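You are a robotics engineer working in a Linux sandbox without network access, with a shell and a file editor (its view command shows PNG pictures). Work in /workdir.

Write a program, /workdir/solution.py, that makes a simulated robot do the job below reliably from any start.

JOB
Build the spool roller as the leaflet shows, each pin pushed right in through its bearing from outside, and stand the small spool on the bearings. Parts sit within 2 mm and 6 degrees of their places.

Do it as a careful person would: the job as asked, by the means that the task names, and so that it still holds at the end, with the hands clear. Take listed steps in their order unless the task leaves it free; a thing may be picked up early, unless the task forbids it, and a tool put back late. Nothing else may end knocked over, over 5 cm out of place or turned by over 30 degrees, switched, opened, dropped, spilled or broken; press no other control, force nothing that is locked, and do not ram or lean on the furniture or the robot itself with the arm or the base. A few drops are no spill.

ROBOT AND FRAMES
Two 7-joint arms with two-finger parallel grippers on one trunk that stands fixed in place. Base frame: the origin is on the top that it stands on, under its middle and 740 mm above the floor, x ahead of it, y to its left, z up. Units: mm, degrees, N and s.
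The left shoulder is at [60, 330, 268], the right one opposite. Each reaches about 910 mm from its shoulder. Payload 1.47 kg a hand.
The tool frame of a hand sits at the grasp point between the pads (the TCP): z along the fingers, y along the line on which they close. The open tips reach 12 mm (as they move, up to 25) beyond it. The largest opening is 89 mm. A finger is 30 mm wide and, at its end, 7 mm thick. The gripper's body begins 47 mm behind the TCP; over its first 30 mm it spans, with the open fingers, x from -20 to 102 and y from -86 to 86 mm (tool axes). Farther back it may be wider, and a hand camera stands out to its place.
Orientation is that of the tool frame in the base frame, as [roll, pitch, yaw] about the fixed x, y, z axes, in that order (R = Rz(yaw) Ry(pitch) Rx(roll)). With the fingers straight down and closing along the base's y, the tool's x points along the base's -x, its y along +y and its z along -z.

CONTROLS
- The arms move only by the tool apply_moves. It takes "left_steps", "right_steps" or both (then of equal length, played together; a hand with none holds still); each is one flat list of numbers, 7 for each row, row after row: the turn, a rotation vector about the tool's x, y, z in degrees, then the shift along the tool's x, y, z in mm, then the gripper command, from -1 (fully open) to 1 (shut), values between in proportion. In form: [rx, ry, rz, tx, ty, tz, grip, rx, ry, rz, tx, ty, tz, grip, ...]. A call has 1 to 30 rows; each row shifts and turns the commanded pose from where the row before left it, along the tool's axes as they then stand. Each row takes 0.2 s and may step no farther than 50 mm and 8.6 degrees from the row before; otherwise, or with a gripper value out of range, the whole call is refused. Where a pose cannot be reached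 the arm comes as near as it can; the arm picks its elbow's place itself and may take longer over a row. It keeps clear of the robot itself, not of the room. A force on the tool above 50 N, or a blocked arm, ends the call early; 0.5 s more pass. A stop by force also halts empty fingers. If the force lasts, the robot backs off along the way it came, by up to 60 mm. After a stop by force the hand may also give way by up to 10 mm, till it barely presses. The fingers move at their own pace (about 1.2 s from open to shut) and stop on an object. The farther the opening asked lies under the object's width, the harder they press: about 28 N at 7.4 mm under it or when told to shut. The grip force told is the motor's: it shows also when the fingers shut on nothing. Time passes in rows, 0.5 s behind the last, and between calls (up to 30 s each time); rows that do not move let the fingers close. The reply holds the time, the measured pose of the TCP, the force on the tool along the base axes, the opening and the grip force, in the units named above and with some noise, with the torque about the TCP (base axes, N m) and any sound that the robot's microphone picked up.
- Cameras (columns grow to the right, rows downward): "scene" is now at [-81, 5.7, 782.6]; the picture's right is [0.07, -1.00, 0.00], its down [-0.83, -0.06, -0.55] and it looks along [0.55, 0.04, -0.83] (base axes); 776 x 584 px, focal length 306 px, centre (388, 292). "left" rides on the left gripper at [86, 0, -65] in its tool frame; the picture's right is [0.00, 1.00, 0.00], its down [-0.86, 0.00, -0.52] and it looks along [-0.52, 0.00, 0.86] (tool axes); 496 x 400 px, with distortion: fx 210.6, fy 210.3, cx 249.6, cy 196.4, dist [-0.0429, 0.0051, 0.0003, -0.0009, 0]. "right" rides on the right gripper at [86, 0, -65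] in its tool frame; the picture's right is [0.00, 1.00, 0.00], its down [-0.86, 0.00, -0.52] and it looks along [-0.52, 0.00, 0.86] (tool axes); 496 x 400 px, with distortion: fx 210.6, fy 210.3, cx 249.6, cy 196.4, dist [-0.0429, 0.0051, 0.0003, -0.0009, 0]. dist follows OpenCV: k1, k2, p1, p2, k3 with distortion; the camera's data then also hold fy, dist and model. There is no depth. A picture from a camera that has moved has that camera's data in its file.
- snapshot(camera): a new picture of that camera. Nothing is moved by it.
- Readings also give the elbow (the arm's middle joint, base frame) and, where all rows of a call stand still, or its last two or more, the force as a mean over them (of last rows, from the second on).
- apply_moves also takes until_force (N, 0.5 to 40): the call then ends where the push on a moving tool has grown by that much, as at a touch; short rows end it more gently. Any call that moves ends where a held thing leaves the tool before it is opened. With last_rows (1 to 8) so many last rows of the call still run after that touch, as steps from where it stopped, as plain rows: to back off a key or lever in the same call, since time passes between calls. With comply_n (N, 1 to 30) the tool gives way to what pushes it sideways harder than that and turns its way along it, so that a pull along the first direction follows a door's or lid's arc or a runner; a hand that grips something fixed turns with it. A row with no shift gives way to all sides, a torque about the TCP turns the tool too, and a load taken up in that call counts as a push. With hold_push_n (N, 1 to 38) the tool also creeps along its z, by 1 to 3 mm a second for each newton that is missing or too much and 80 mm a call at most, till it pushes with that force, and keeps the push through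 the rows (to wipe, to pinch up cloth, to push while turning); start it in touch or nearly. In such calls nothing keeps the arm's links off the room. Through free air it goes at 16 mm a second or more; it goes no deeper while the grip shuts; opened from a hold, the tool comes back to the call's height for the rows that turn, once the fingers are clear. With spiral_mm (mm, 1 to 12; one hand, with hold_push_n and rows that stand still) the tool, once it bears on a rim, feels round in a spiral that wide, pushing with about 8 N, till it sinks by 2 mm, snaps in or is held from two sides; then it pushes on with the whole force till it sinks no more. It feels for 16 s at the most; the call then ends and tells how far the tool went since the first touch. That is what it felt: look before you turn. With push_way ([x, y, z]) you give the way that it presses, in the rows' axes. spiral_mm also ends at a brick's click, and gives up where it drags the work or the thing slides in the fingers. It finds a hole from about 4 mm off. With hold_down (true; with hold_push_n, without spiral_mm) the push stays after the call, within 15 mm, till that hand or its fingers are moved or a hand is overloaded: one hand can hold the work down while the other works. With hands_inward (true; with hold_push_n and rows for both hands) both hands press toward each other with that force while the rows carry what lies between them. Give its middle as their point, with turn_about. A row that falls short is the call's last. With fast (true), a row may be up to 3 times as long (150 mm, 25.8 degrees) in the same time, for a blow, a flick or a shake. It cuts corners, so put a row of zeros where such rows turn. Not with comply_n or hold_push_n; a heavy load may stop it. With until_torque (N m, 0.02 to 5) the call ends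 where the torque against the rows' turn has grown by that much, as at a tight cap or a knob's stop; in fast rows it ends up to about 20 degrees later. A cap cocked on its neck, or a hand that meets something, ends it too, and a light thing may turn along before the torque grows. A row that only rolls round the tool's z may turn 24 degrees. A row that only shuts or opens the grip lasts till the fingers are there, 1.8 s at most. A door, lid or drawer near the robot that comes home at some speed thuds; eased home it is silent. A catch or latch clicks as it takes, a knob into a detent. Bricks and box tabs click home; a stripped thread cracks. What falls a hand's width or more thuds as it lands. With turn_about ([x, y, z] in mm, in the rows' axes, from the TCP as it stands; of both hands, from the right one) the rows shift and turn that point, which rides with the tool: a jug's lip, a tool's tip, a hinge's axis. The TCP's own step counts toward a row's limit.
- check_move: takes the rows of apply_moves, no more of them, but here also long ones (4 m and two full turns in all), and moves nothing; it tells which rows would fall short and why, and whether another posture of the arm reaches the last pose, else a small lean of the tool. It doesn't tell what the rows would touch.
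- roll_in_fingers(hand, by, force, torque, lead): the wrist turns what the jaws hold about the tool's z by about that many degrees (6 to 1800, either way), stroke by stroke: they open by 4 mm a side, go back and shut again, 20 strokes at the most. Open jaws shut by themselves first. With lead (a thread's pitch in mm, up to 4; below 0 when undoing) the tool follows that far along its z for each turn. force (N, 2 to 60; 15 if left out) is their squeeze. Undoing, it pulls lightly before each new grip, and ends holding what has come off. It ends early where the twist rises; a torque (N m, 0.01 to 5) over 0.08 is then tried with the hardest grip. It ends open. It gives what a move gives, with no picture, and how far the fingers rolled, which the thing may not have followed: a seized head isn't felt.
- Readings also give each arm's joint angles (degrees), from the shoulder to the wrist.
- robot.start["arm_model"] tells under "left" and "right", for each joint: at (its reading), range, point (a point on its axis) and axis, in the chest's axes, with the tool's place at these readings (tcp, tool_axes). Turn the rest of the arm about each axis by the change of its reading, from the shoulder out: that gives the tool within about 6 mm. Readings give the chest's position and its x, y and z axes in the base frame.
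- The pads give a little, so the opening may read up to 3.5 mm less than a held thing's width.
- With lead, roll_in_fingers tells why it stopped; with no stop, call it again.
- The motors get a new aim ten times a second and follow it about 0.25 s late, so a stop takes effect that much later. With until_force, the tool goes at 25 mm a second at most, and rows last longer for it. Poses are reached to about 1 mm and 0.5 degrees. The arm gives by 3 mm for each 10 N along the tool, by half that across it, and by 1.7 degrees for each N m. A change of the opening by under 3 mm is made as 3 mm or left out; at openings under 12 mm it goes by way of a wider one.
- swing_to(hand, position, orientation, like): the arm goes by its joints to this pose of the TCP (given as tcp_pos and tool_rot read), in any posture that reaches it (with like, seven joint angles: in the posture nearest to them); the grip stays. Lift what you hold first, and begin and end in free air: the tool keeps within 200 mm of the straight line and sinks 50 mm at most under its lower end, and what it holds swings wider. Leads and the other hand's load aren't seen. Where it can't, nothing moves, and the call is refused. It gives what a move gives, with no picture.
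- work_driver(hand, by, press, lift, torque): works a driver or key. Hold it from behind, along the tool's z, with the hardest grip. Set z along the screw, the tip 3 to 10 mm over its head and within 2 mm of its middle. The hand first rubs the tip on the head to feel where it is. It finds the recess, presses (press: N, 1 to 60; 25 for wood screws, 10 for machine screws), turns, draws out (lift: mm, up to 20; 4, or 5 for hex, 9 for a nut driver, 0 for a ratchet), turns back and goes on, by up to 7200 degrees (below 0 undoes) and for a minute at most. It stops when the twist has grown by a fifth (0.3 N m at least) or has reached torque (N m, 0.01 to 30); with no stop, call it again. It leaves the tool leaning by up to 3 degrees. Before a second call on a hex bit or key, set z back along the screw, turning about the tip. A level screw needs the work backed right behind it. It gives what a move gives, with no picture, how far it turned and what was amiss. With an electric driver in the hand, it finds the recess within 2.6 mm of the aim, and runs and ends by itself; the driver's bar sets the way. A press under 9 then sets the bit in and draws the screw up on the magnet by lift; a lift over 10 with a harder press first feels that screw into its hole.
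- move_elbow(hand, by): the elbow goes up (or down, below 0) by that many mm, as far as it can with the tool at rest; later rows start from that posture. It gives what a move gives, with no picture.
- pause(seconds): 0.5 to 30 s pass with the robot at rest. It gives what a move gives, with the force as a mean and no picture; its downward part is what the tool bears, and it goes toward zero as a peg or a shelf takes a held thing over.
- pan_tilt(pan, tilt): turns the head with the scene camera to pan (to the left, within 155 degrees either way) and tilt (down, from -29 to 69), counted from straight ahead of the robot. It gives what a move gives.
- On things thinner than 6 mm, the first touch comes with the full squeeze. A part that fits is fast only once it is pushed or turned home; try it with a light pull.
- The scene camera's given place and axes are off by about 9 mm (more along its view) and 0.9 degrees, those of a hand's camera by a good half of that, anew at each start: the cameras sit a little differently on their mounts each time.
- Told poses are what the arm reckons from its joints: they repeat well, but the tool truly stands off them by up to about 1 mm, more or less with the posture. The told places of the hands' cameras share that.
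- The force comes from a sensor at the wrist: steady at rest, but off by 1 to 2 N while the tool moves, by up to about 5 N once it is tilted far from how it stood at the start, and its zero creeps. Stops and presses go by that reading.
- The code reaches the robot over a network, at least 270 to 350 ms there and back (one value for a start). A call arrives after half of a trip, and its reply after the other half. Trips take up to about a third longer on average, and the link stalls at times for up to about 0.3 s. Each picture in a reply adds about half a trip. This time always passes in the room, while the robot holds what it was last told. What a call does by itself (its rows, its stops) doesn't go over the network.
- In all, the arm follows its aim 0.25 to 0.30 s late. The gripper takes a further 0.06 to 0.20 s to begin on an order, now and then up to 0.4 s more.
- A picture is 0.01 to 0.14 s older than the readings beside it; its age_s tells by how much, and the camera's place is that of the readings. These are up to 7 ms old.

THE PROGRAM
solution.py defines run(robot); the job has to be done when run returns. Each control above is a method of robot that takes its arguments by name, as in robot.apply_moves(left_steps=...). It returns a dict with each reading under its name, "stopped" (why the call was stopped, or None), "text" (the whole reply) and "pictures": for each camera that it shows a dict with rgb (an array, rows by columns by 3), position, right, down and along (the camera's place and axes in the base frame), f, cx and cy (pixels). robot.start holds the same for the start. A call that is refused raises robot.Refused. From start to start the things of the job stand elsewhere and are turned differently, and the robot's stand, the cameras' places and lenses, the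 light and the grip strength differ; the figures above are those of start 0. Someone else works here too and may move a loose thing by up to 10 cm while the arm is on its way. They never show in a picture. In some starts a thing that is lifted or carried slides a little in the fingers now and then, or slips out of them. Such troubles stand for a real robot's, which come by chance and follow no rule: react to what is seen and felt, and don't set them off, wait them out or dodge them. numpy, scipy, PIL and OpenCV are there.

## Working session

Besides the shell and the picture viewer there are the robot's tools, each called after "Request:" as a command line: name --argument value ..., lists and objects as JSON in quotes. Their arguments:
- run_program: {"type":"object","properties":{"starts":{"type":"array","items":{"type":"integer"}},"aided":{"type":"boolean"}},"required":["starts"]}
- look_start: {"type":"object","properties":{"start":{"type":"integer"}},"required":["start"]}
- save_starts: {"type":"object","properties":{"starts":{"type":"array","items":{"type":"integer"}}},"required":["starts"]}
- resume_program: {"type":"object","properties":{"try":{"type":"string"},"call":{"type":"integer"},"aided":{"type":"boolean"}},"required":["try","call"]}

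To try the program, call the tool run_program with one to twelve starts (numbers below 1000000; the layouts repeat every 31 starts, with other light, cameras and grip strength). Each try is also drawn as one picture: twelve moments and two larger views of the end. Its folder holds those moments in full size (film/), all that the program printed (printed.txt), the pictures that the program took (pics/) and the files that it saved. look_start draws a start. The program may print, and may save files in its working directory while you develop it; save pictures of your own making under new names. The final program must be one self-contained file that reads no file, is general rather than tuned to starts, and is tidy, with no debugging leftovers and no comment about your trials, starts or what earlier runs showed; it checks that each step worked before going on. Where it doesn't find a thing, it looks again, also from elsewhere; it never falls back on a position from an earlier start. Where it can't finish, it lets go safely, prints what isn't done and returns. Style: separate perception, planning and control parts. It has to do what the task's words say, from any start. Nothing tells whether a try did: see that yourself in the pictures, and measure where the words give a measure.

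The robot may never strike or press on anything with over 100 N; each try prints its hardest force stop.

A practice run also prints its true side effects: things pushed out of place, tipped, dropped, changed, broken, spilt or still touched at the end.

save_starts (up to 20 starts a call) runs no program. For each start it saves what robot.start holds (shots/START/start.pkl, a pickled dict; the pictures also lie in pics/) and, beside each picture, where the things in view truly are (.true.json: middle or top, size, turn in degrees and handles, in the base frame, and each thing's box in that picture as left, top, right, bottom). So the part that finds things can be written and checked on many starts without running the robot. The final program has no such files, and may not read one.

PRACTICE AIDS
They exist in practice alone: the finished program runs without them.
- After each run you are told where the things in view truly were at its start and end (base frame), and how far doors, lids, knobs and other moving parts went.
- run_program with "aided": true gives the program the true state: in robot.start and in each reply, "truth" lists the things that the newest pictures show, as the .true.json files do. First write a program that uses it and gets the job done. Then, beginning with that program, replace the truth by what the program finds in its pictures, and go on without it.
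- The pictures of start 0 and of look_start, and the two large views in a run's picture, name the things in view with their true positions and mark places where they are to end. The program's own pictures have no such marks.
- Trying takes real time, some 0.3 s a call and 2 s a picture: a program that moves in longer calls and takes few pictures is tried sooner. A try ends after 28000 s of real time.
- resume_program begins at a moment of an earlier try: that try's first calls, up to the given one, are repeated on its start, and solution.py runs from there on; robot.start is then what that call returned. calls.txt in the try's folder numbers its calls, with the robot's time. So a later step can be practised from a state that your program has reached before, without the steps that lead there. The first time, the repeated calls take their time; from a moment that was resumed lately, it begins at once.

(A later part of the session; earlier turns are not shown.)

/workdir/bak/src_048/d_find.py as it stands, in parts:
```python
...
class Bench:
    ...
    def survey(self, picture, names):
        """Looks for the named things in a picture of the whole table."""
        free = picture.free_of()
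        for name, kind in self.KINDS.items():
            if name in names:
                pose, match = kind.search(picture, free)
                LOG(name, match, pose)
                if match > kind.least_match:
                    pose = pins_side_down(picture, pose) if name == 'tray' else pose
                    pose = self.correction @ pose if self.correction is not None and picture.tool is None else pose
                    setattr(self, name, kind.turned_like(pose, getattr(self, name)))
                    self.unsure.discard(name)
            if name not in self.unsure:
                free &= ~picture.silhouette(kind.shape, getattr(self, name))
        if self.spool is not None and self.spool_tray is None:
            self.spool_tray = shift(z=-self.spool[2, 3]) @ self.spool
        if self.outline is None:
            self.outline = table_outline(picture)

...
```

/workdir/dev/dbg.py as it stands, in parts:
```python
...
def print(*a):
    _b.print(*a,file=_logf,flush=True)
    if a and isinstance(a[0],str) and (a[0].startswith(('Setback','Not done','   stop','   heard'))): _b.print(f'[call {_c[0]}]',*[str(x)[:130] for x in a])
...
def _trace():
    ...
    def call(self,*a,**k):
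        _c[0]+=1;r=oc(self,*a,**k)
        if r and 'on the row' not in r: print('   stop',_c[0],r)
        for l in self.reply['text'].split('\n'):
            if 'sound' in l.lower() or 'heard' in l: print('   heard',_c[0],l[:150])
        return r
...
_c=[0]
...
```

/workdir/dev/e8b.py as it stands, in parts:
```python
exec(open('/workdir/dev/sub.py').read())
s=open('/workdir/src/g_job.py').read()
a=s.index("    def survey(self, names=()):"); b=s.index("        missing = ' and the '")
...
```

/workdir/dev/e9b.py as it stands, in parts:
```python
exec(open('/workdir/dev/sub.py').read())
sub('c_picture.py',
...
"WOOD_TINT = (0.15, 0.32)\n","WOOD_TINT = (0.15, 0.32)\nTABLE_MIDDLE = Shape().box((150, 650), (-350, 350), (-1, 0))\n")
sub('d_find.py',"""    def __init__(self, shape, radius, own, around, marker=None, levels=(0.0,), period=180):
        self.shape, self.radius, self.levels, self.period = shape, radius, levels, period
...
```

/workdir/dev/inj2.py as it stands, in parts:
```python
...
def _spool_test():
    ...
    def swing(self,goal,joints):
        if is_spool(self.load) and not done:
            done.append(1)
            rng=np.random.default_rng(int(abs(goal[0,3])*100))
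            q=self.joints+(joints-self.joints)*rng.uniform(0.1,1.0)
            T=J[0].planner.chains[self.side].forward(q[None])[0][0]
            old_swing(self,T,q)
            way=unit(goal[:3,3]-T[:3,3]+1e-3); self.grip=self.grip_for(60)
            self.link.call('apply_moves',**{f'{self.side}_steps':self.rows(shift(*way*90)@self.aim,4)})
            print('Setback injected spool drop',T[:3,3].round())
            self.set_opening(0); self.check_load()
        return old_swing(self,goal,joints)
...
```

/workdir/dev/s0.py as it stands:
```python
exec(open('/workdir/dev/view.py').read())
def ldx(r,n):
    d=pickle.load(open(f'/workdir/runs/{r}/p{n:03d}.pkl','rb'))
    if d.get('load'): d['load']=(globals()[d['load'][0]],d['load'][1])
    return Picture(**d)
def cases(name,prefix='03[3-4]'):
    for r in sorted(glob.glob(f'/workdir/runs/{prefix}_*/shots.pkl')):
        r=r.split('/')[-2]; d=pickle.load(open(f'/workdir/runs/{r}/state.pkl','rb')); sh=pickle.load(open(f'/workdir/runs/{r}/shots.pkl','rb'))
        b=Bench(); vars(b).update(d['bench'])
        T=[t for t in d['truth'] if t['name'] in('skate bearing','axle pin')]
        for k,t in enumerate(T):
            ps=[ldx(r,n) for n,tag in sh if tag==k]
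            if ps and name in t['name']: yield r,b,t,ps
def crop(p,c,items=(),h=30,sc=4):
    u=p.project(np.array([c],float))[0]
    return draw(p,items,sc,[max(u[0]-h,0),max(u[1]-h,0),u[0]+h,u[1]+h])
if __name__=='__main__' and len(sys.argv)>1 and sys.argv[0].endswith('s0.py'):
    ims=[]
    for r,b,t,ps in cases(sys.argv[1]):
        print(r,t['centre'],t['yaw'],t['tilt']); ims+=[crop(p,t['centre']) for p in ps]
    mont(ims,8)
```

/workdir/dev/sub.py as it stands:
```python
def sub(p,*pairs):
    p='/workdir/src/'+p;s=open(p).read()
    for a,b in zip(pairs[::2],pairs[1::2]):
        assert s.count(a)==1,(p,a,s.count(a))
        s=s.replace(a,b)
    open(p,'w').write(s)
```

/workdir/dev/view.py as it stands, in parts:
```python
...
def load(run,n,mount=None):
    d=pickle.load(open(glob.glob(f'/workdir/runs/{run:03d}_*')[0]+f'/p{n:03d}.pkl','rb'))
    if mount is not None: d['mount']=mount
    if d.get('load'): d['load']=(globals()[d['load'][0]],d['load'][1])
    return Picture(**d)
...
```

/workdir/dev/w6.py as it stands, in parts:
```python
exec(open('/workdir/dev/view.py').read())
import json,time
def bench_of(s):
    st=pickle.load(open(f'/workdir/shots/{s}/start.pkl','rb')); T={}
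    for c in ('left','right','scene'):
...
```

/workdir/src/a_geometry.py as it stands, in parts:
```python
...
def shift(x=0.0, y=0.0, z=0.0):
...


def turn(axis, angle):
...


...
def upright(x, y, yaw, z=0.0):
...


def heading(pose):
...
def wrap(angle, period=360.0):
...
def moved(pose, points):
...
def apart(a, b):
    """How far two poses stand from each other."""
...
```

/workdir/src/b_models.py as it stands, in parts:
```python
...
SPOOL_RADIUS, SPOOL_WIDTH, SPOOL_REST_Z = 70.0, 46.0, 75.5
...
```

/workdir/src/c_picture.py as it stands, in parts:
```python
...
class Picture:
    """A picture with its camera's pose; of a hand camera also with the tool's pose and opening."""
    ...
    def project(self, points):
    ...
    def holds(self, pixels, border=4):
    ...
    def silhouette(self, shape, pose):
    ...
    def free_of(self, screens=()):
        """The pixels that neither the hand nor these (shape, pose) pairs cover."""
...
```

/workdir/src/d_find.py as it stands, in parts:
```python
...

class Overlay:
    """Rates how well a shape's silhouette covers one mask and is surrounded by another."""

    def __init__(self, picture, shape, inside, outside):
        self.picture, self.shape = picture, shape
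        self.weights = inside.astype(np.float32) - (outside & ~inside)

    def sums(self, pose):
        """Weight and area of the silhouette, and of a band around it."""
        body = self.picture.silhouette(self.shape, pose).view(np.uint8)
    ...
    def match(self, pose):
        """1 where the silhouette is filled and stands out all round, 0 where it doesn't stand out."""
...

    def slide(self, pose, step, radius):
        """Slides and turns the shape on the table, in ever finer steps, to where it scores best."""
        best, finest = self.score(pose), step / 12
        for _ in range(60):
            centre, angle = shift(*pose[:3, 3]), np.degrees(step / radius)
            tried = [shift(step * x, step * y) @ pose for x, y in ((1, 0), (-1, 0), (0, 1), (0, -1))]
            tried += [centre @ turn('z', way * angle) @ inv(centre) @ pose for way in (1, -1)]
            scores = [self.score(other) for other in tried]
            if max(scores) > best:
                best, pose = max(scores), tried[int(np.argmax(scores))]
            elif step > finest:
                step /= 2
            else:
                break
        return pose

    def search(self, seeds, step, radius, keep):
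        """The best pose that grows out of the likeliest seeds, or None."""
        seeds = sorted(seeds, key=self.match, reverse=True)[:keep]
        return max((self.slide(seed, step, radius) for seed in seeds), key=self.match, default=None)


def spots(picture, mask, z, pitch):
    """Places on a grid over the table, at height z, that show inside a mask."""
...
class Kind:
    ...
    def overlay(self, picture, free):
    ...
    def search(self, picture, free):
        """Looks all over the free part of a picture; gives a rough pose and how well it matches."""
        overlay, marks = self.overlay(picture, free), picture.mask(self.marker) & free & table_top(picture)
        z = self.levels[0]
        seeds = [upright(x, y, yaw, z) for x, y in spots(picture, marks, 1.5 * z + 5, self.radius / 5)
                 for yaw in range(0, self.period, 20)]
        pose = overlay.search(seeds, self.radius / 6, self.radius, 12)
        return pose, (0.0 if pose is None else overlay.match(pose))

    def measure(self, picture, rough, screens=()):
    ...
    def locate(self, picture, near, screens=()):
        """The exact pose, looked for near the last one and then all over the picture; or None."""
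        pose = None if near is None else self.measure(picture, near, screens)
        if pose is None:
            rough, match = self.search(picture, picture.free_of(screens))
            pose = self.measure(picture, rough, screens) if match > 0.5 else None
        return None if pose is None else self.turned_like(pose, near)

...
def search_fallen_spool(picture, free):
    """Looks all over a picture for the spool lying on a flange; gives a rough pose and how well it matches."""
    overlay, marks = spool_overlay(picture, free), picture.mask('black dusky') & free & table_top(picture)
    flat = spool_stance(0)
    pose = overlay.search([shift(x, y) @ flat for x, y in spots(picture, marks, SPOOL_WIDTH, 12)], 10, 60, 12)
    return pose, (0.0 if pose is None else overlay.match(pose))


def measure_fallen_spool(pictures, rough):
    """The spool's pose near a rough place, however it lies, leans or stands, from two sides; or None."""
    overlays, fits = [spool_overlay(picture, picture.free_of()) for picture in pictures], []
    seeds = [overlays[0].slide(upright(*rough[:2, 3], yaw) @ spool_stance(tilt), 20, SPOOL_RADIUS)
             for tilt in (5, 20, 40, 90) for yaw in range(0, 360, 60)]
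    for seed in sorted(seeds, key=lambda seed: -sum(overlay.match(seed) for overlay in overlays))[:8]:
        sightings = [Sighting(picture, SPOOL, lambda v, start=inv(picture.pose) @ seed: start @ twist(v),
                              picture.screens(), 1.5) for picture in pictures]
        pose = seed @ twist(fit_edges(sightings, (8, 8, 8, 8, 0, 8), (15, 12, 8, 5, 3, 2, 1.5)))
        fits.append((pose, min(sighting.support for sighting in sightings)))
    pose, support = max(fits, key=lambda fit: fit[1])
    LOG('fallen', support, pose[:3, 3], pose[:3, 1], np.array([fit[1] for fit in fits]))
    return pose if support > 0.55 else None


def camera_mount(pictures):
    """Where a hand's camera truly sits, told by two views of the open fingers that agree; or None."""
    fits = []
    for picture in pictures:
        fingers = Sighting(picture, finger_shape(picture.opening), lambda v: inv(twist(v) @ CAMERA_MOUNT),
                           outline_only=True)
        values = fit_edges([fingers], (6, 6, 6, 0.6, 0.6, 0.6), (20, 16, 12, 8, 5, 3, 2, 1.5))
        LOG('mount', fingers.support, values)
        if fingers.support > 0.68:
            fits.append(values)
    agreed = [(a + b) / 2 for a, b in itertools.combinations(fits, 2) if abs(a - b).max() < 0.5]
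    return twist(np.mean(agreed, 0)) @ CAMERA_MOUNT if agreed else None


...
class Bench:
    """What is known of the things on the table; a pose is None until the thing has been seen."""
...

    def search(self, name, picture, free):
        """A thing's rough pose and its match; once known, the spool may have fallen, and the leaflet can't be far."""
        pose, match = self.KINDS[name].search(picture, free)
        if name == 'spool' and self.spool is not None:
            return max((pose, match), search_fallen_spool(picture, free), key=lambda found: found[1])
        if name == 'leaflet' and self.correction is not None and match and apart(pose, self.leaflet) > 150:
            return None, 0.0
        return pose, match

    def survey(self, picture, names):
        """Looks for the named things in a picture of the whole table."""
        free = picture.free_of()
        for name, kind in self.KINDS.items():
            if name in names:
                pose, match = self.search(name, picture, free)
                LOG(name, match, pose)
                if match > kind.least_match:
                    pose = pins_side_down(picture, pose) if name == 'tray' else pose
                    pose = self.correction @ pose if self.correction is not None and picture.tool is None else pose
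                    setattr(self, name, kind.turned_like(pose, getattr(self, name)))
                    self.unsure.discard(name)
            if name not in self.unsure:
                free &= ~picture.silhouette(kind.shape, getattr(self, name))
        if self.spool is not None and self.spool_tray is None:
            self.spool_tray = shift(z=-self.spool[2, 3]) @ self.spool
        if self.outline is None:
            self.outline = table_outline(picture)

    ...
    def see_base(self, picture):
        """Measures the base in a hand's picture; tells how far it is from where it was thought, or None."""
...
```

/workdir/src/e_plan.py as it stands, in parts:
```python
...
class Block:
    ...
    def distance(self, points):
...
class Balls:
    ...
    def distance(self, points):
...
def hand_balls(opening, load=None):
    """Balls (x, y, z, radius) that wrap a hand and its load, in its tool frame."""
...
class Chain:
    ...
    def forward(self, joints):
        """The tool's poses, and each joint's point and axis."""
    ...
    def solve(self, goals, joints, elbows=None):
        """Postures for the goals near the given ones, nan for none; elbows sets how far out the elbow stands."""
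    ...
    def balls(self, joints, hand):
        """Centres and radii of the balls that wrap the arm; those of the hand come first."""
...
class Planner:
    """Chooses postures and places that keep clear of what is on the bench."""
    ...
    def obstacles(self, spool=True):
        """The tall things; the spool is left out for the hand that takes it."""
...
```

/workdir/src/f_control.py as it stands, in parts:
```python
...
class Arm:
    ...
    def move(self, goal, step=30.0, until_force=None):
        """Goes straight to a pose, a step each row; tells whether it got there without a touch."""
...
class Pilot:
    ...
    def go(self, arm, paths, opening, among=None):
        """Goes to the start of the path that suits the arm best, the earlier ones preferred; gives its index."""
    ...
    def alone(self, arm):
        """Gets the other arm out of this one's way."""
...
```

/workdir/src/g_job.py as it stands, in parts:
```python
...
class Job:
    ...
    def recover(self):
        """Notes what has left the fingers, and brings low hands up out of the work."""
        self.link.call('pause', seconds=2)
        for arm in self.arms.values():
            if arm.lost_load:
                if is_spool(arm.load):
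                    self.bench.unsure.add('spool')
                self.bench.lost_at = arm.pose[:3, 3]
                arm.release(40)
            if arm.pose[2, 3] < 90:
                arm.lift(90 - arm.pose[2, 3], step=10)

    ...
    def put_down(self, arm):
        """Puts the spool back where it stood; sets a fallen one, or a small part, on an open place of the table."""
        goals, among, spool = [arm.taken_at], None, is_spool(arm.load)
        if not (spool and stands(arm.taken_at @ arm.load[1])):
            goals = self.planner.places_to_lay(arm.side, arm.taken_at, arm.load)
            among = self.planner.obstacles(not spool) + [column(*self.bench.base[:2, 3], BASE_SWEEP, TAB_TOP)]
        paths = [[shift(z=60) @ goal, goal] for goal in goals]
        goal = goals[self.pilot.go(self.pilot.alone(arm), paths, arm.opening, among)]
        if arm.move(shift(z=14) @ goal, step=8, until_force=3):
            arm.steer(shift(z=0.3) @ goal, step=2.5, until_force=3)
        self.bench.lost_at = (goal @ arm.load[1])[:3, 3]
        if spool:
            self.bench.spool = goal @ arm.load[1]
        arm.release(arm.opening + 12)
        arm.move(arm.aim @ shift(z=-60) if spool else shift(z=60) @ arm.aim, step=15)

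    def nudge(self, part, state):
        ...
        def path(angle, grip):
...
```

View /workdir/pics/m.png

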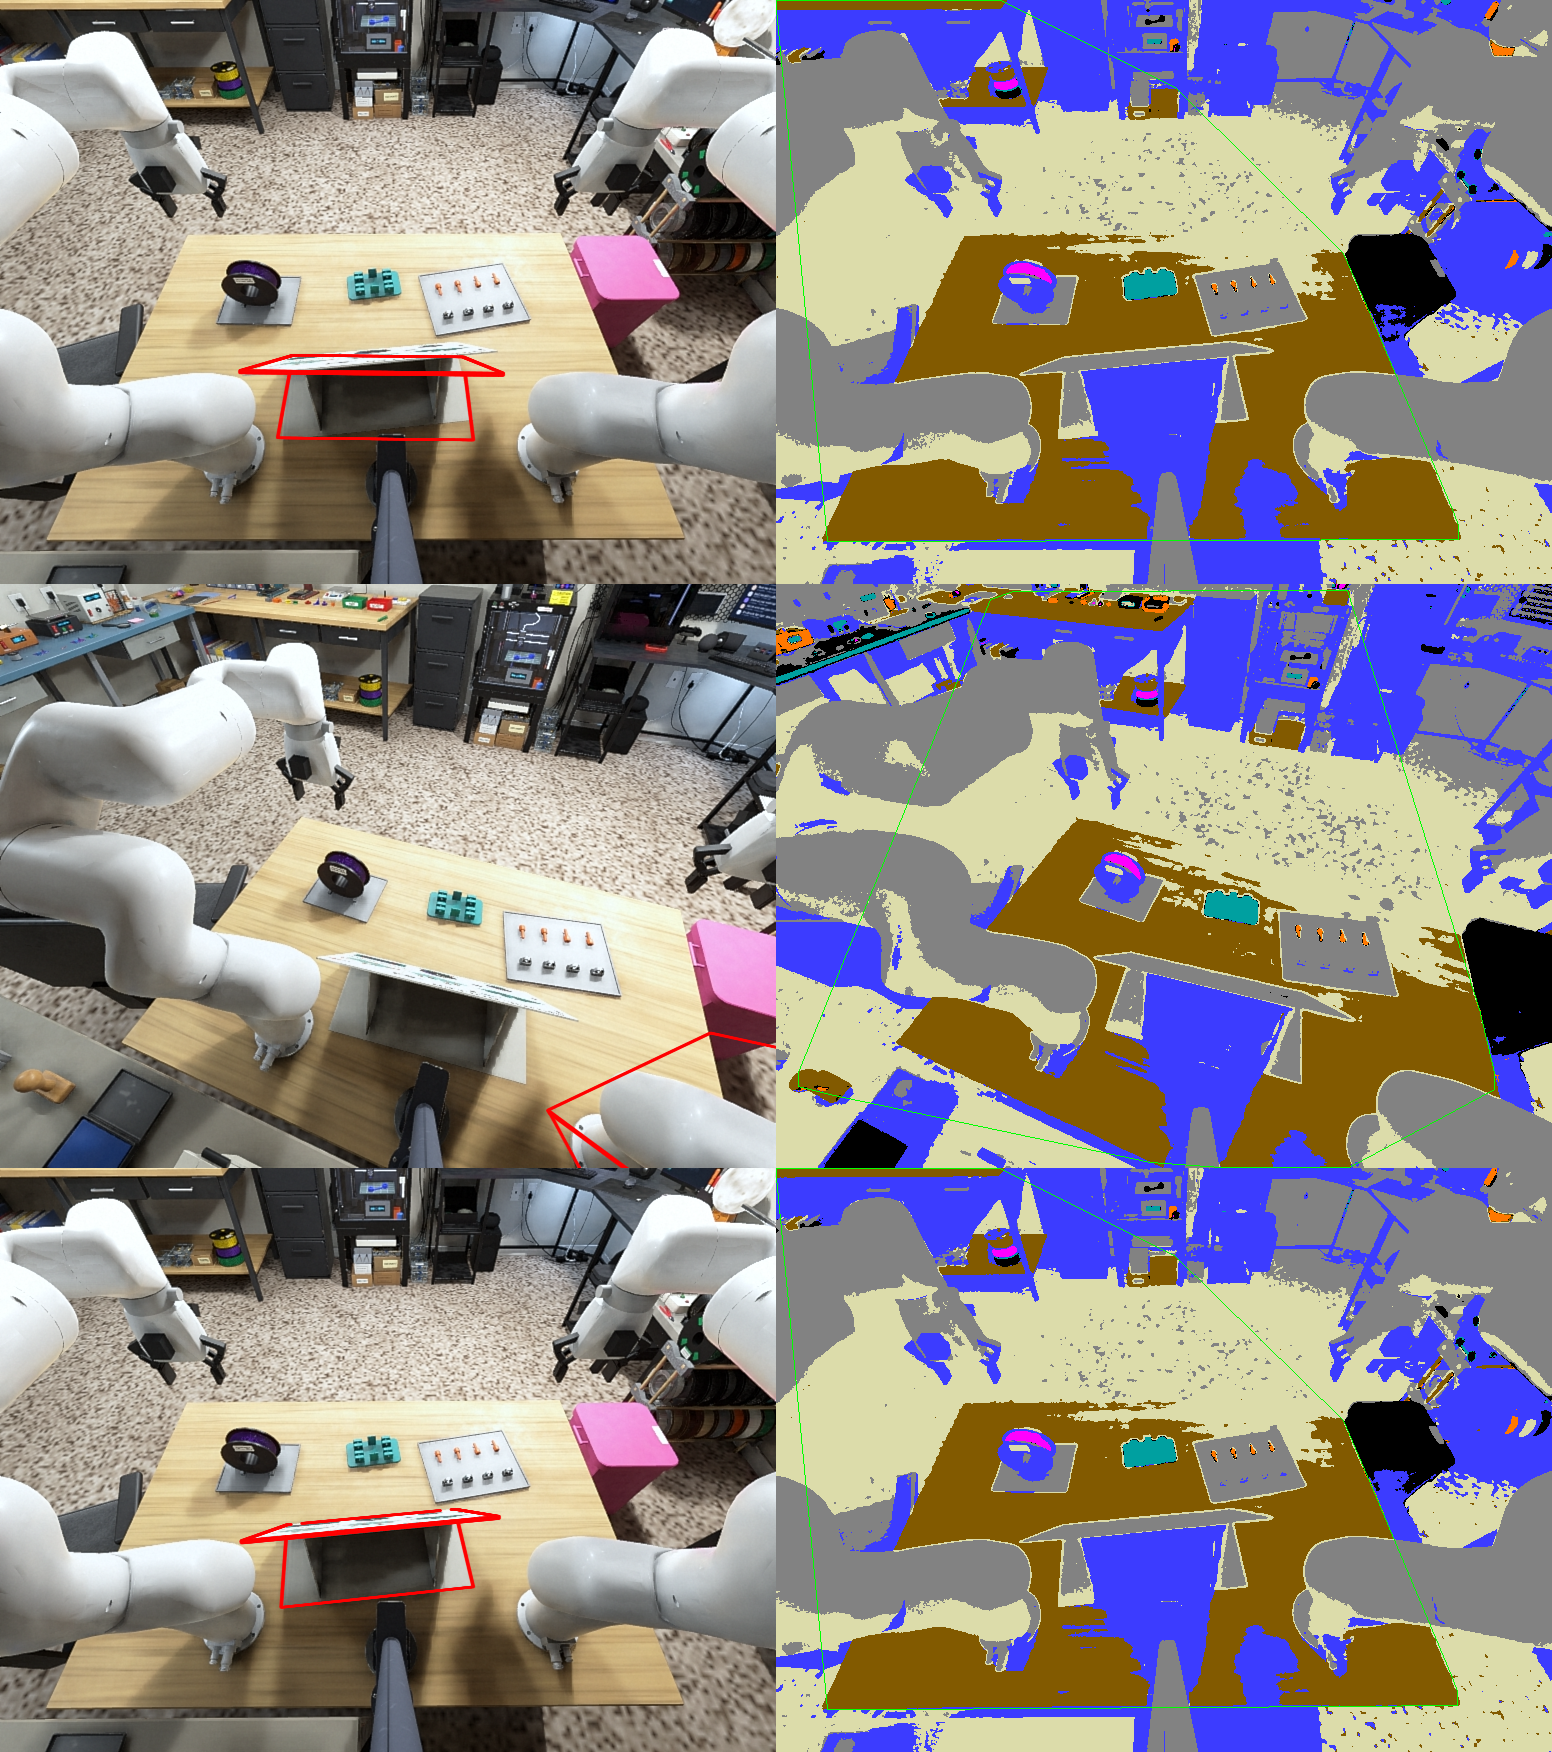

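```bash
cd /workdir; cat > dev/t51.py <<'E'
exec(open('/workdir/dev/s0.py').read().split("if __name__")[0])
import json,time,re,os
from multiprocessing import Pool
NAMES={'leaflet':'leaflet','base':'roller base','spool':'small spool','tray':'roller parts tray'}
def truth(s):
    T={}
    for c in ('left','right','scene'):
        for t in json.load(open(f'/workdir/shots/{s%31}/pics/000_{c}.true.json'))['things']: T[t['name']]=t
    return T
def one(c):
    r,n,s=c; p=ldx(r,n) if r else Picture(pickle.load(open(f'/workdir/shots/{s}/start.pkl','rb'))['pictures']['scene'])
    if p.tool is not None: return None
    out={}; free=p.free_of(); t=time.time()
    for name,kind in Bench.KINDS.items():
        pose,m=kind.search(p,free); T=truth(s).get(NAMES[name])
        if pose is not None and T: out[name]=(m,norm(pose[:2,3]-T['centre'][:2]),abs(wrap(heading(pose)-T['yaw'],180)))
        if m>kind.least_match: free&=~p.silhouette(kind.shape,pose)
        if n==1: break
    return c,out,time.time()-t
C=[(None,1,int(s)) for s in sorted(os.listdir('/workdir/shots'),key=int)]
seen=set()
for d in sorted(glob.glob('/workdir/runs/0[34]*_start*/log.txt'),reverse=True):
    r=d.split('/')[-2]; s=int(r.split('start')[1])
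    ns=sorted({int(x) for x in re.findall(r'\[p([2-5])\] (?:leaflet|base|spool|tray) 0\.\d\d \[',open(d).read())})
    if s in seen and s!=2: continue
    seen.add(s); C+=[(r,n,s) for n in ns if os.path.exists(f'/workdir/runs/{r}/p{n:03d}.pkl')]
R=[x for x in Pool(2).map(one,[c for c in C if c[2]%31!=11]) if x]
print(len(R),'pictures, mean s',np.mean([x[2] for x in R]).round(1))
for name,kind in Bench.KINDS.items():
    A=np.array([o[name] for _,o,_ in R if name in o]); print(name,len(A),'match min/med',A[:,0].min().round(2),np.median(A[:,0]).round(2),'err med/max',np.median(A[:,1:],0).round(1),A[:,1:].max(0).round(1))
    for c,o,_ in R:
        if name in o and (o[name][0]<kind.least_match+.06 or o[name][1]>32 or o[name][2]>(4 if name=='leaflet' else 12)): print('    ',c,np.round(o[name],2))
E
ls shots | wc -l; OMP_NUM_THREADS=1 timeout 570 python dev/t51.py
```

```text
34
91 pictures, mean s 2.7
leaflet 91 match min/med 0.57 0.86 err med/max [13.1  0.6] [492.2  34.6]
     (None, 1, 2) [ 0.62 17.05  5.45]
     ('049_start2', 2, 2) [ 0.58 21.66  5.45]
     ('049_start2', 3, 2) [  0.79 492.22  34.55]
     ('047_start2', 2, 2) [ 0.57 25.9   6.64]
     ('047_start2', 3, 2) [  0.79 492.22  34.56]
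base 61 match min/med 0.84 0.92 err med/max [14.   1.1] [29.2  8.5]
spool 61 match min/med 0.65 0.76 err med/max [18.   2.6] [45.4 29.5]
     ('046_start6', 2, 6) [ 0.73 33.2   2.58]
     ('041_start41', 2, 41) [ 0.65 33.32 29.5 ]
     ('039_start40', 2, 40) [ 0.73 45.4   5.45]
tray 61 match min/med 0.86 0.92 err med/max [14.   0.8] [30.1  5.3]
```

```bash
cd /workdir; cat > /tmp/e2.py <<'E'
exec(open('/workdir/dev/sub.py').read())
sub('d_find.py',
'''    def slide(self, pose, step, radius):''','''    def merit(self, pose):
        """The match, lessened by as much as the shape sticks out of the picture."""
        corners = self.picture.project(moved(pose, np.vstack(self.shape.corners)))
        return self.match(pose) * self.picture.holds(corners, 0).mean()

    def slide(self, pose, step, radius):''',
'''            centre, angle = shift(*pose[:3, 3]), np.degrees(step / radius)
            tried = [shift(step * x, step * y) @ pose for x, y in ((1, 0), (-1, 0), (0, 1), (0, -1))]
            tried += [centre @ turn('z', way * angle) @ inv(centre) @ pose for way in (1, -1)]
''','''            tried = [nudged(pose, way * step, radius) for way in np.vstack([np.eye(3), -np.eye(3)])]
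''',
'''        """The best pose that grows out of the likeliest seeds, or None."""
        seeds = sorted(seeds, key=self.match, reverse=True)[:keep]
        return max((self.slide(seed, step, radius) for seed in seeds), key=self.match, default=None)
''','''        """The best pose that grows out of the likeliest seeds, and then out of those around it; and its merit."""
        if not seeds:
            return None, 0.0
        for stride, count in (step, keep), (step / 3, 4):
            seeds = sorted(seeds, key=self.merit, reverse=True)[:count]
            best = max((self.slide(seed, stride, radius) for seed in seeds), key=self.merit)
            seeds = [nudged(best, way, radius) for way in itertools.product(np.linspace(-step, step, 5), repeat=3)]
        return best, self.merit(best)
''',
'''class Overlay:
''','''def nudged(pose, way, radius):
    """A pose shifted along the table, and turned on the spot by so many mm at this radius."""
    x, y, along_rim = way
    return upright(pose[0, 3] + x, pose[1, 3] + y, np.degrees(along_rim / radius)) @ shift(*-pose[:2, 3]) @ pose


class Overlay:
''',
'''        pose = overlay.search(seeds, self.radius / 6, self.radius, 12)
        return pose, (0.0 if pose is None else overlay.match(pose))
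''','''        return overlay.search(seeds, self.radius / 6, self.radius, 12)
''',
'''    pose = overlay.search([shift(x, y) @ flat for x, y in spots(picture, marks, SPOOL_WIDTH, 12)], 10, 60, 12)
    return pose, (0.0 if pose is None else overlay.match(pose))
''','''    return overlay.search([shift(x, y) @ flat for x, y in spots(picture, marks, SPOOL_WIDTH, 12)], 10, 60, 12)
''',
'''screens) if match > 0.5 else None''','''screens) if match > 0.35 else None''')
E
python /tmp/e2.py; OMP_NUM_THREADS=1 timeout 570 python dev/t51.py
```

```text
91 pictures, mean s 3.5
leaflet 91 match min/med 0.7 0.86 err med/max [12.2  0.5] [26.8  1.9]
base 61 match min/med 0.86 0.92 err med/max [13.2  0.7] [29.2  3.7]
spool 61 match min/med 0.66 0.77 err med/max [17.8  2.6] [45.4 25.5]
     ('046_start6', 2, 6) [ 0.73 34.57  4.77]
     ('041_start41', 2, 41) [ 0.66 38.96 25.52]
     ('039_start40', 2, 40) [ 0.73 45.4   5.45]
tray 61 match min/med 0.86 0.92 err med/max [14.   0.8] [30.1  5.3]
```

```bash
cd /workdir; cat > /tmp/e3.py <<'E'
exec(open('/workdir/dev/sub.py').read())
sub('d_find.py',
'''    def search(self, name, picture, free):
        """A thing's rough pose and its match; once known, the spool may have fallen, and the leaflet can't be far."""
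        pose, match = self.KINDS[name].search(picture, free)
        if name == 'spool' and self.spool is not None:
            return max((pose, match), search_fallen_spool(picture, free), key=lambda found: found[1])
        if name == 'leaflet' and self.correction is not None and match and apart(pose, self.leaflet) > 150:
            return None, 0.0
        return pose, match

''','',
'''                pose, match = self.search(name, picture, free)
''','''                pose, match = kind.search(picture, free)
                if name == 'spool' and self.spool is not None:
                    pose, match = max((pose, match), search_fallen_spool(picture, free), key=lambda found: found[1])
''',
'''        fits.append((pose, min(sighting.support for sighting in sightings)))''','''        fits.append((pose, np.mean([sighting.support for sighting in sightings])))''',
'''np.array([fit[1] for fit in fits]))
    return pose if support > 0.55 else None''','''np.array([fit[1] for fit in fits]))
    return pose if support > 0.6 else None''')
sub('g_job.py',
'''        for picture in pictures:
            bench.see_base(picture)
''','',
'''                    self.bench.unsure.add('spool')
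                self.bench.lost_at''','''                    self.bench.unsure.update(('spool', 'base'))
                self.bench.lost_at''',
'''        paths = [[shift(z=60) @ goal, goal] for goal in goals]
        goal = goals[self.pilot.go(self.pilot.alone(arm), paths, arm.opening, among)]
''','''        paths = [[shift(z=60) @ goal, goal, goal @ shift(z=-60) if spool else shift(z=60) @ goal] for goal in goals]
        _, goal, away = paths[self.pilot.go(self.pilot.alone(arm), paths, arm.opening, among)]
''',
'''        arm.move(arm.aim @ shift(z=-60) if spool else shift(z=60) @ arm.aim, step=15)
''','''        arm.move(away @ inv(goal) @ arm.aim, step=15)
''')
E
python /tmp/e3.py; python - <<'E'
exec(open('/workdir/dev/w6.py').read().split("if sys.argv[0]")[0])
st,b=bench_of(2); b.leaflet=upright(203,30,95); pl=Planner(st,b); ch=pl.chains['left']
q=np.array([[21.69,58.45,55.05,95.21,-43.55,147.16,-79.76]]); T=ch.forward(q)[0][0]
for name,G in (('above',T),('down',shift(z=-60)@T),('back 25',shift(z=-60)@T@shift(z=-25))):
    q=ch.solve(G[None],q); c,r=ch.balls(q,hand_balls(60)); g=np.array([k.distance(c)[0]-r for k in pl.obstacles(False)[1:]]).min(0)
    print(name,'hand',g[:-10].min().round(),'upper arm',g[-10:-5].round(),'forearm',g[-5:].round())
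E
sed -i "s/            print('Setback injected spool drop'/            print('Setback injected spool drop'/" dev/inj2.py
python - <<'E'
p='/workdir/dev/dbg.py'; s=open(p).read()
s=s.replace("""        _c[0]+=1;r=oc(self,*a,**k)
""","""        try: r=oc(self,*a,**k)
        except Refusal as e: print('   refused',str(e)[:260]); raise
        _c[0]+=1
""")
open(p,'w').write(s)
E
sh dev/mk.sh dev/inj2.py
```

```text
above hand -11.0 upper arm [39.  6. -1. 30. 85.] forearm [130. 113.  98.  84.  70.]
down hand -30.0 upper arm [ 42.   5. -11.  17.  73.] forearm [116.  98.  79.  61.  43.]
back 25 hand -28.0 upper arm [ 47.  10. -11.  10.  64.] forearm [101.  86.  70.  55.  39.]
```

Request:
run_program --starts '[2,0,3,6,7,13,20,26]' --aided true

```text
start 2: the program ran to its end; ended at 228 s after 112 calls; force stops 0; side effects: none; picture: runs/050_start2/film.png
truly, at the start (base frame, mm): roller base middle [499.0, 46.0, 22.0], turned 98.0 degrees; skate bearing middle [424.0, -319.0, 21.0], turned 100.0 degrees; axle pin middle [517.0, -302.0, 11.0], turned 100.0 degrees; skate bearing middle [414.0, -264.0, 21.0], turned 100.0 degrees; axle pin middle [507.0, -247.0, 11.0], turned 100.0 degrees; skate bearing middle [404.0, -209.0, 21.0], turned 100.0 degrees; axle pin middle [487.0, -194.0, 11.0], turned 100.0 degrees; skate bearing middle [394.0, -154.0, 21.0], turned 100.0 degrees; axle pin middle [477.0, -138.0, 11.0], turned 100.0 degrees; small spool middle [452.0, 358.0, 76.0], turned 89.0 degrees; roller parts tray middle [458.0, -227.0, 9.0], turned 100.0 degrees; leaflet middle [203.0, 36.0, 133.0], turned 95.0 degrees; small spool tray middle [452.0, 358.0, 8.0], turned 89.0 degrees
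truly, at the end (base frame, mm): roller base middle [528.0, 46.0, 22.0], turned 180.0 degrees; skate bearing middle [424.0, -319.0, 21.0], turned 100.0 degrees; axle pin middle [517.0, -302.0, 11.0], turned 100.0 degrees; skate bearing middle [414.0, -264.0, 21.0], turned 100.0 degrees; axle pin middle [507.0, -247.0, 11.0], turned 100.0 degrees; skate bearing middle [404.0, -209.0, 21.0], turned 100.0 degrees; axle pin middle [487.0, -194.0, 11.0], turned 100.0 degrees; skate bearing middle [394.0, -154.0, 21.0], turned 100.0 degrees; axle pin middle [477.0, -138.0, 11.0], turned 100.0 degrees; small spool middle [611.0, 199.0, 70.0], turned -135.0 degrees; small spool tray middle [451.0, 359.0, 8.0], turned 89.0 degrees; roller parts tray middle [458.0, -227.0, 9.0], turned 100.0 degrees
[call 54] Setback injected spool drop [505. 273. 212.]
[call 55] Setback: the left hand has lost what it held.
[call 76] Setback: the left arm finds no way to where it is needed.
[call 96] Setback none: spool is held again

start 0: the program ran to its end; ended at 224 s after 111 calls; force stops 0; side effects: none; picture: runs/050_start0/film.png
truly, at the start (base frame, mm): roller base middle [445.0, 103.0, 22.0], turned 48.0 degrees; skate bearing middle [144.0, -148.0, 21.0], turned 51.0 degrees; axle pin middle [217.0, -208.0, 11.0], turned 51.0 degrees; skate bearing middle [179.0, -104.0, 21.0], turned 51.0 degrees; axle pin middle [253.0, -164.0, 11.0], turned 51.0 degrees; skate bearing middle [214.0, -61.0, 21.0], turned 51.0 degrees; axle pin middle [280.0, -114.0, 11.0], turned 51.0 degrees; skate bearing middle [250.0, -17.0, 21.0], turned 51.0 degrees; axle pin middle [316.0, -71.0, 11.0], turned 51.0 degrees; small spool middle [659.0, 259.0, 76.0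], turned 21.0 degrees; leaflet middle [223.0, 274.0, 133.0], turned 51.0 degrees; roller parts tray middle [235.0, -114.0, 9.0], turned 51.0 degrees
truly, at the end (base frame, mm): roller base middle [390.0, 68.0, 22.0], turned -1.0 degrees; skate bearing middle [144.0, -148.0, 21.0], turned 51.0 degrees; axle pin middle [217.0, -208.0, 11.0], turned 51.0 degrees; skate bearing middle [179.0, -104.0, 21.0], turned 51.0 degrees; axle pin middle [253.0, -164.0, 11.0], turned 51.0 degrees; skate bearing middle [214.0, -61.0, 21.0], turned 51.0 degrees; axle pin middle [280.0, -114.0, 11.0], turned 51.0 degrees; skate bearing middle [250.0, -17.0, 21.0], turned 51.0 degrees; axle pin middle [316.0, -71.0, 11.0], turned 51.0 degrees; small spool middle [513.0, -70.0, 70.0], turned 135.0 degrees; small spool tray middle [658.0, 258.0, 8.0], turned 22.0 degrees; leaflet middle [223.0, 274.0, 133.0], turned 51.0 degrees
[call 54]    heard 54 heard: thud
[call 54] Setback injected spool drop [551. 211. 239.]
[call 55] Setback: the left hand has lost what it held.
[call 74] Setback: the right arm finds no way to where it is needed.
[call 95] Setback none: spool is held again

start 3: the program ran to its end; ended at 216 s after 99 calls; force stops 0; side effects: none; picture: runs/050_start3/film.png
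truly, at the start (base frame, mm): roller base middle [446.0, 80.0, 22.0], turned 87.0 degrees; skate bearing middle [398.0, -295.0, 21.0], turned 88.0 degrees; axle pin middle [493.0, -298.0, 11.0], turned 88.0 degrees; skate bearing middle [400.0, -239.0, 21.0], turned 88.0 degrees; axle pin middle [495.0, -243.0, 11.0], turned 88.0 degrees; skate bearing middle [403.0, -183.0, 21.0], turned 88.0 degrees; axle pin middle [488.0, -186.0, 11.0], turned 88.0 degrees; skate bearing middle [405.0, -127.0, 21.0], turned 88.0 degrees; axle pin middle [490.0, -130.0, 11.0], turned 88.0 degrees; small spool middle [483.0, 303.0, 76.0], turned 120.0 degrees; leaflet middle [217.0, 31.0, 133.0], turned 91.0 degrees; small spool tray middle [483.0, 303.0, 8.0], turned 120.0 degrees; roller parts tray middle [451.0, -213.0, 9.0], turned 88.0 degrees
truly, at the end (base frame, mm): roller base middle [447.0, 30.0, 22.0], turned 15.0 degrees; skate bearing middle [398.0, -295.0, 21.0], turned 88.0 degrees; axle pin middle [493.0, -298.0, 11.0], turned 88.0 degrees; skate bearing middle [400.0, -239.0, 21.0], turned 88.0 degrees; axle pin middle [495.0, -243.0, 11.0], turned 88.0 degrees; skate bearing middle [403.0, -183.0, 21.0], turned 88.0 degrees; axle pin middle [488.0, -186.0, 11.0], turned 88.0 degrees; skate bearing middle [405.0, -127.0, 21.0], turned 88.0 degrees; axle pin middle [490.0, -130.0, 11.0], turned 88.0 degrees; small spool middle [611.0, 34.0, 70.0], turned 179.0 degrees; small spool tray middle [481.0, 303.0, 8.0], turned 120.0 degrees; roller parts tray middle [451.0, -213.0, 9.0], turned 88.0 degrees
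[call 50]    heard 50 heard: thud
[call 50] Setback injected spool drop [441. 159. 229.]
[call 51] Setback: the left hand has lost what it held.
[call 88] Setback none: spool is held again

start 6: the program ran to its end; ended at 212 s after 102 calls; force stops 0; side effects: none; picture: runs/050_start6/film.png
truly, at the start (base frame, mm): roller base middle [443.0, 53.0, 22.0], turned 61.0 degrees; skate bearing middle [147.0, -137.0, 21.0], turned 46.0 degrees; axle pin middle [215.0, -203.0, 11.0], turned 46.0 degrees; skate bearing middle [186.0, -97.0, 21.0], turned 46.0 degrees; axle pin middle [254.0, -163.0, 11.0], turned 46.0 degrees; skate bearing middle [225.0, -57.0, 21.0], turned 46.0 degrees; axle pin middle [286.0, -116.0, 11.0], turned 46.0 degrees; skate bearing middle [264.0, -16.0, 21.0], turned 46.0 degrees; axle pin middle [325.0, -75.0, 11.0], turned 46.0 degrees; small spool middle [638.0, 256.0, 76.0], turned 59.0 degrees; small spool tray middle [638.0, 256.0, 8.0], turned 59.0 degrees; leaflet middle [233.0, 262.0, 133.0], turned 46.0 degrees; roller parts tray middle [242.0, -111.0, 9.0], turned 46.0 degrees
truly, at the end (base frame, mm): roller base middle [443.0, 54.0, 22.0], turned 15.0 degrees; skate bearing middle [147.0, -137.0, 21.0], turned 46.0 degrees; axle pin middle [215.0, -203.0, 11.0], turned 46.0 degrees; skate bearing middle [186.0, -97.0, 21.0], turned 46.0 degrees; axle pin middle [254.0, -163.0, 11.0], turned 46.0 degrees; skate bearing middle [225.0, -57.0, 21.0], turned 46.0 degrees; axle pin middle [286.0, -116.0, 11.0], turned 46.0 degrees; skate bearing middle [264.0, -16.0, 21.0], turned 46.0 degrees; axle pin middle [325.0, -75.0, 11.0], turned 46.0 degrees; small spool middle [481.0, -131.0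, 70.0], turned 92.0 degrees; small spool tray middle [638.0, 257.0, 8.0], turned 59.0 degrees; leaflet middle [222.0, 265.0, 133.0], turned 49.0 degrees
[call 56]    heard 56 heard: thud
[call 56] Setback injected spool drop [609. 236. 229.]
[call 57] Setback: the left hand has lost what it held.
[call 91] Setback none: spool is held again

start 7: the program ran to its end; ended at 211 s after 97 calls; force stops 0; side effects: none; picture: runs/050_start7/film.png
truly, at the start (base frame, mm): roller base middle [466.0, 51.0, 22.0], turned 88.0 degrees; skate bearing middle [396.0, -304.0, 21.0], turned 88.0 degrees; axle pin middle [491.0, -306.0, 11.0], turned 88.0 degrees; skate bearing middle [397.0, -248.0, 21.0], turned 88.0 degrees; axle pin middle [492.0, -250.0, 11.0], turned 88.0 degrees; skate bearing middle [399.0, -192.0, 21.0], turned 88.0 degrees; axle pin middle [484.0, -194.0, 11.0], turned 88.0 degrees; skate bearing middle [401.0, -136.0, 21.0], turned 88.0 degrees; axle pin middle [486.0, -138.0, 11.0], turned 88.0 degrees; small spool middle [491.0, 305.0, 76.0], turned 100.0 degrees; leaflet middle [209.0, 50.0, 133.0], turned 89.0 degrees; roller parts tray middle [448.0, -221.0, 9.0], turned 88.0 degrees; small spool tray middle [491.0, 305.0, 8.0], turned 100.0 degrees
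truly, at the end (base frame, mm): roller base middle [436.0, 24.0, 22.0], turned 15.0 degrees; skate bearing middle [396.0, -304.0, 21.0], turned 88.0 degrees; axle pin middle [491.0, -306.0, 11.0], turned 88.0 degrees; skate bearing middle [397.0, -248.0, 21.0], turned 88.0 degrees; axle pin middle [492.0, -250.0, 11.0], turned 88.0 degrees; skate bearing middle [399.0, -192.0, 21.0], turned 88.0 degrees; axle pin middle [484.0, -194.0, 11.0], turned 88.0 degrees; skate bearing middle [401.0, -136.0, 21.0], turned 88.0 degrees; axle pin middle [486.0, -138.0, 11.0], turned 88.0 degrees; small spool middle [624.0, 37.0, 70.0], turned 0.0 degrees; roller parts tray middle [448.0, -221.0, 9.0], turned 88.0 degrees; small spool tray middle [484.0, 479.0, 8.0], turned 39.0 degrees; leaflet middle [206.0, 51.0, 133.0], turned 90.0 degrees
[call 52]    heard 52 heard: thud
[call 52] Setback injected spool drop [440. 165. 229.]
[call 53] Setback: the left hand has lost what it held.
[call 87] Setback none: spool is held again

start 13: the program ran to its end; ended at 202 s after 98 calls; force stops 0; side effects: none; picture: runs/050_start13/film.png
truly, at the start (base frame, mm): roller base middle [518.0, -43.0, 22.0], turned 69.0 degrees; skate bearing middle [404.0, -386.0, 21.0], turned 77.0 degrees; axle pin middle [496.0, -407.0, 11.0], turned 77.0 degrees; skate bearing middle [416.0, -331.0, 21.0], turned 77.0 degrees; axle pin middle [509.0, -352.0, 11.0], turned 77.0 degrees; skate bearing middle [428.0, -277.0, 21.0], turned 77.0 degrees; axle pin middle [511.0, -295.0, 11.0], turned 77.0 degrees; skate bearing middle [440.0, -222.0, 21.0], turned 77.0 degrees; axle pin middle [523.0, -241.0, 11.0], turned 77.0 degrees; small spool middle [451.0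, 266.0, 76.0], turned 119.0 degrees; leaflet middle [202.0, -45.0, 133.0], turned 94.0 degrees; roller parts tray middle [471.0, -315.0, 9.0], turned 77.0 degrees; small spool tray middle [451.0, 266.0, 8.0], turned 119.0 degrees
truly, at the end (base frame, mm): roller base middle [518.0, -43.0, 22.0], turned 1.0 degrees; skate bearing middle [404.0, -386.0, 21.0], turned 77.0 degrees; axle pin middle [496.0, -407.0, 11.0], turned 77.0 degrees; skate bearing middle [416.0, -331.0, 21.0], turned 77.0 degrees; axle pin middle [509.0, -352.0, 11.0], turned 77.0 degrees; skate bearing middle [428.0, -277.0, 21.0], turned 77.0 degrees; axle pin middle [511.0, -295.0, 11.0], turned 77.0 degrees; skate bearing middle [440.0, -222.0, 21.0], turned 77.0 degrees; axle pin middle [523.0, -241.0, 11.0], turned 77.0 degrees; small spool middle [658.0, -177.0, 70.0], turned 136.0 degrees; roller parts tray middle [471.0, -315.0, 9.0], turned 77.0 degrees; small spool tray middle [451.0, 269.0, 8.0], turned 119.0 degrees; leaflet middle [209.0, -33.0, 133.0], turned 95.0 degrees
[call 52]    heard 52 heard: thud
[call 52] Setback injected spool drop [510. 122. 235.]
[call 53] Setback: the left hand has lost what it held.
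[call 87] Setback none: spool is held again

start 20: the program ran to its end; ended at 217 s after 99 calls; force stops 0; side effects: none; picture: runs/050_start20/film.png
truly, at the start (base frame, mm): roller base middle [512.0, -11.0, 22.0], turned 76.0 degrees; skate bearing middle [403.0, -386.0, 21.0], turned 85.0 degrees; axle pin middle [497.0, -395.0, 11.0], turned 85.0 degrees; skate bearing middle [408.0, -330.0, 21.0], turned 85.0 degrees; axle pin middle [502.0, -339.0, 11.0], turned 85.0 degrees; skate bearing middle [413.0, -275.0, 21.0], turned 85.0 degrees; axle pin middle [497.0, -282.0, 11.0], turned 85.0 degrees; skate bearing middle [418.0, -219.0, 21.0], turned 85.0 degrees; axle pin middle [502.0, -226.0, 11.0], turned 85.0 degrees; small spool middle [459.0, 255.0, 76.0], turned 97.0 degrees; leaflet middle [209.0, -46.0, 133.0], turned 98.0 degrees; roller parts tray middle [460.0, -307.0, 9.0], turned 85.0 degrees; small spool tray middle [459.0, 255.0, 8.0], turned 97.0 degrees
truly, at the end (base frame, mm): roller base middle [512.0, -60.0, 22.0], turned 0.0 degrees; skate bearing middle [403.0, -386.0, 21.0], turned 85.0 degrees; axle pin middle [497.0, -395.0, 11.0], turned 85.0 degrees; skate bearing middle [408.0, -330.0, 21.0], turned 85.0 degrees; axle pin middle [502.0, -339.0, 11.0], turned 85.0 degrees; skate bearing middle [413.0, -275.0, 21.0], turned 85.0 degrees; axle pin middle [497.0, -282.0, 11.0], turned 85.0 degrees; skate bearing middle [418.0, -219.0, 21.0], turned 85.0 degrees; axle pin middle [502.0, -226.0, 11.0], turned 85.0 degrees; small spool middle [305.0, 282.0, 70.0], turned -135.0 degrees; roller parts tray middle [460.0, -307.0, 9.0], turned 85.0 degrees; small spool tray middle [457.0, 257.0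, 8.0], turned 97.0 degrees
[call 57]    heard 57 heard: thud
[call 57] Setback injected spool drop [509. 116. 235.]
[call 58] Setback: the left hand has lost what it held.
[call 89] Setback none: spool is held again

start 26: the program ran to its end; ended at 211 s after 96 calls; force stops 0; side effects: none; picture: runs/050_start26/film.png
truly, at the start (base frame, mm): roller base middle [515.0, 77.0, 22.0], turned 101.0 degrees; skate bearing middle [419.0, -306.0, 21.0], turned 94.0 degrees; axle pin middle [514.0, -300.0, 11.0], turned 94.0 degrees; skate bearing middle [415.0, -250.0, 21.0], turned 94.0 degrees; axle pin middle [510.0, -244.0, 11.0], turned 94.0 degrees; skate bearing middle [411.0, -194.0, 21.0], turned 94.0 degrees; axle pin middle [496.0, -189.0, 11.0], turned 94.0 degrees; skate bearing middle [408.0, -139.0, 21.0], turned 94.0 degrees; axle pin middle [492.0, -133.0, 11.0], turned 94.0 degrees; small spool middle [457.0, 369.0, 76.0], turned 64.0 degrees; leaflet middle [209.0, 75.0, 133.0], turned 88.0 degrees; roller parts tray middle [463.0, -219.0, 9.0], turned 94.0 degrees; small spool tray middle [457.0, 369.0, 8.0], turned 64.0 degrees
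truly, at the end (base frame, mm): roller base middle [516.0, 52.0, 22.0], turned 180.0 degrees; skate bearing middle [419.0, -306.0, 21.0], turned 94.0 degrees; axle pin middle [514.0, -300.0, 11.0], turned 94.0 degrees; skate bearing middle [415.0, -250.0, 21.0], turned 94.0 degrees; axle pin middle [510.0, -244.0, 11.0], turned 94.0 degrees; skate bearing middle [411.0, -194.0, 21.0], turned 94.0 degrees; axle pin middle [496.0, -189.0, 11.0], turned 94.0 degrees; skate bearing middle [408.0, -139.0, 21.0], turned 94.0 degrees; axle pin middle [492.0, -133.0, 11.0], turned 94.0 degrees; small spool middle [622.0, 210.0, 70.0], turned 44.0 degrees; small spool tray middle [455.0, 367.0, 8.0], turned 63.0 degrees; roller parts tray middle [463.0, -219.0, 9.0], turned 94.0 degrees
[call 50]    heard 50 heard: thud
[call 50] Setback injected spool drop [491. 301. 233.]
[call 51] Setback: the left hand has lost what it held.
[call 85] Setback none: spool is held again
```

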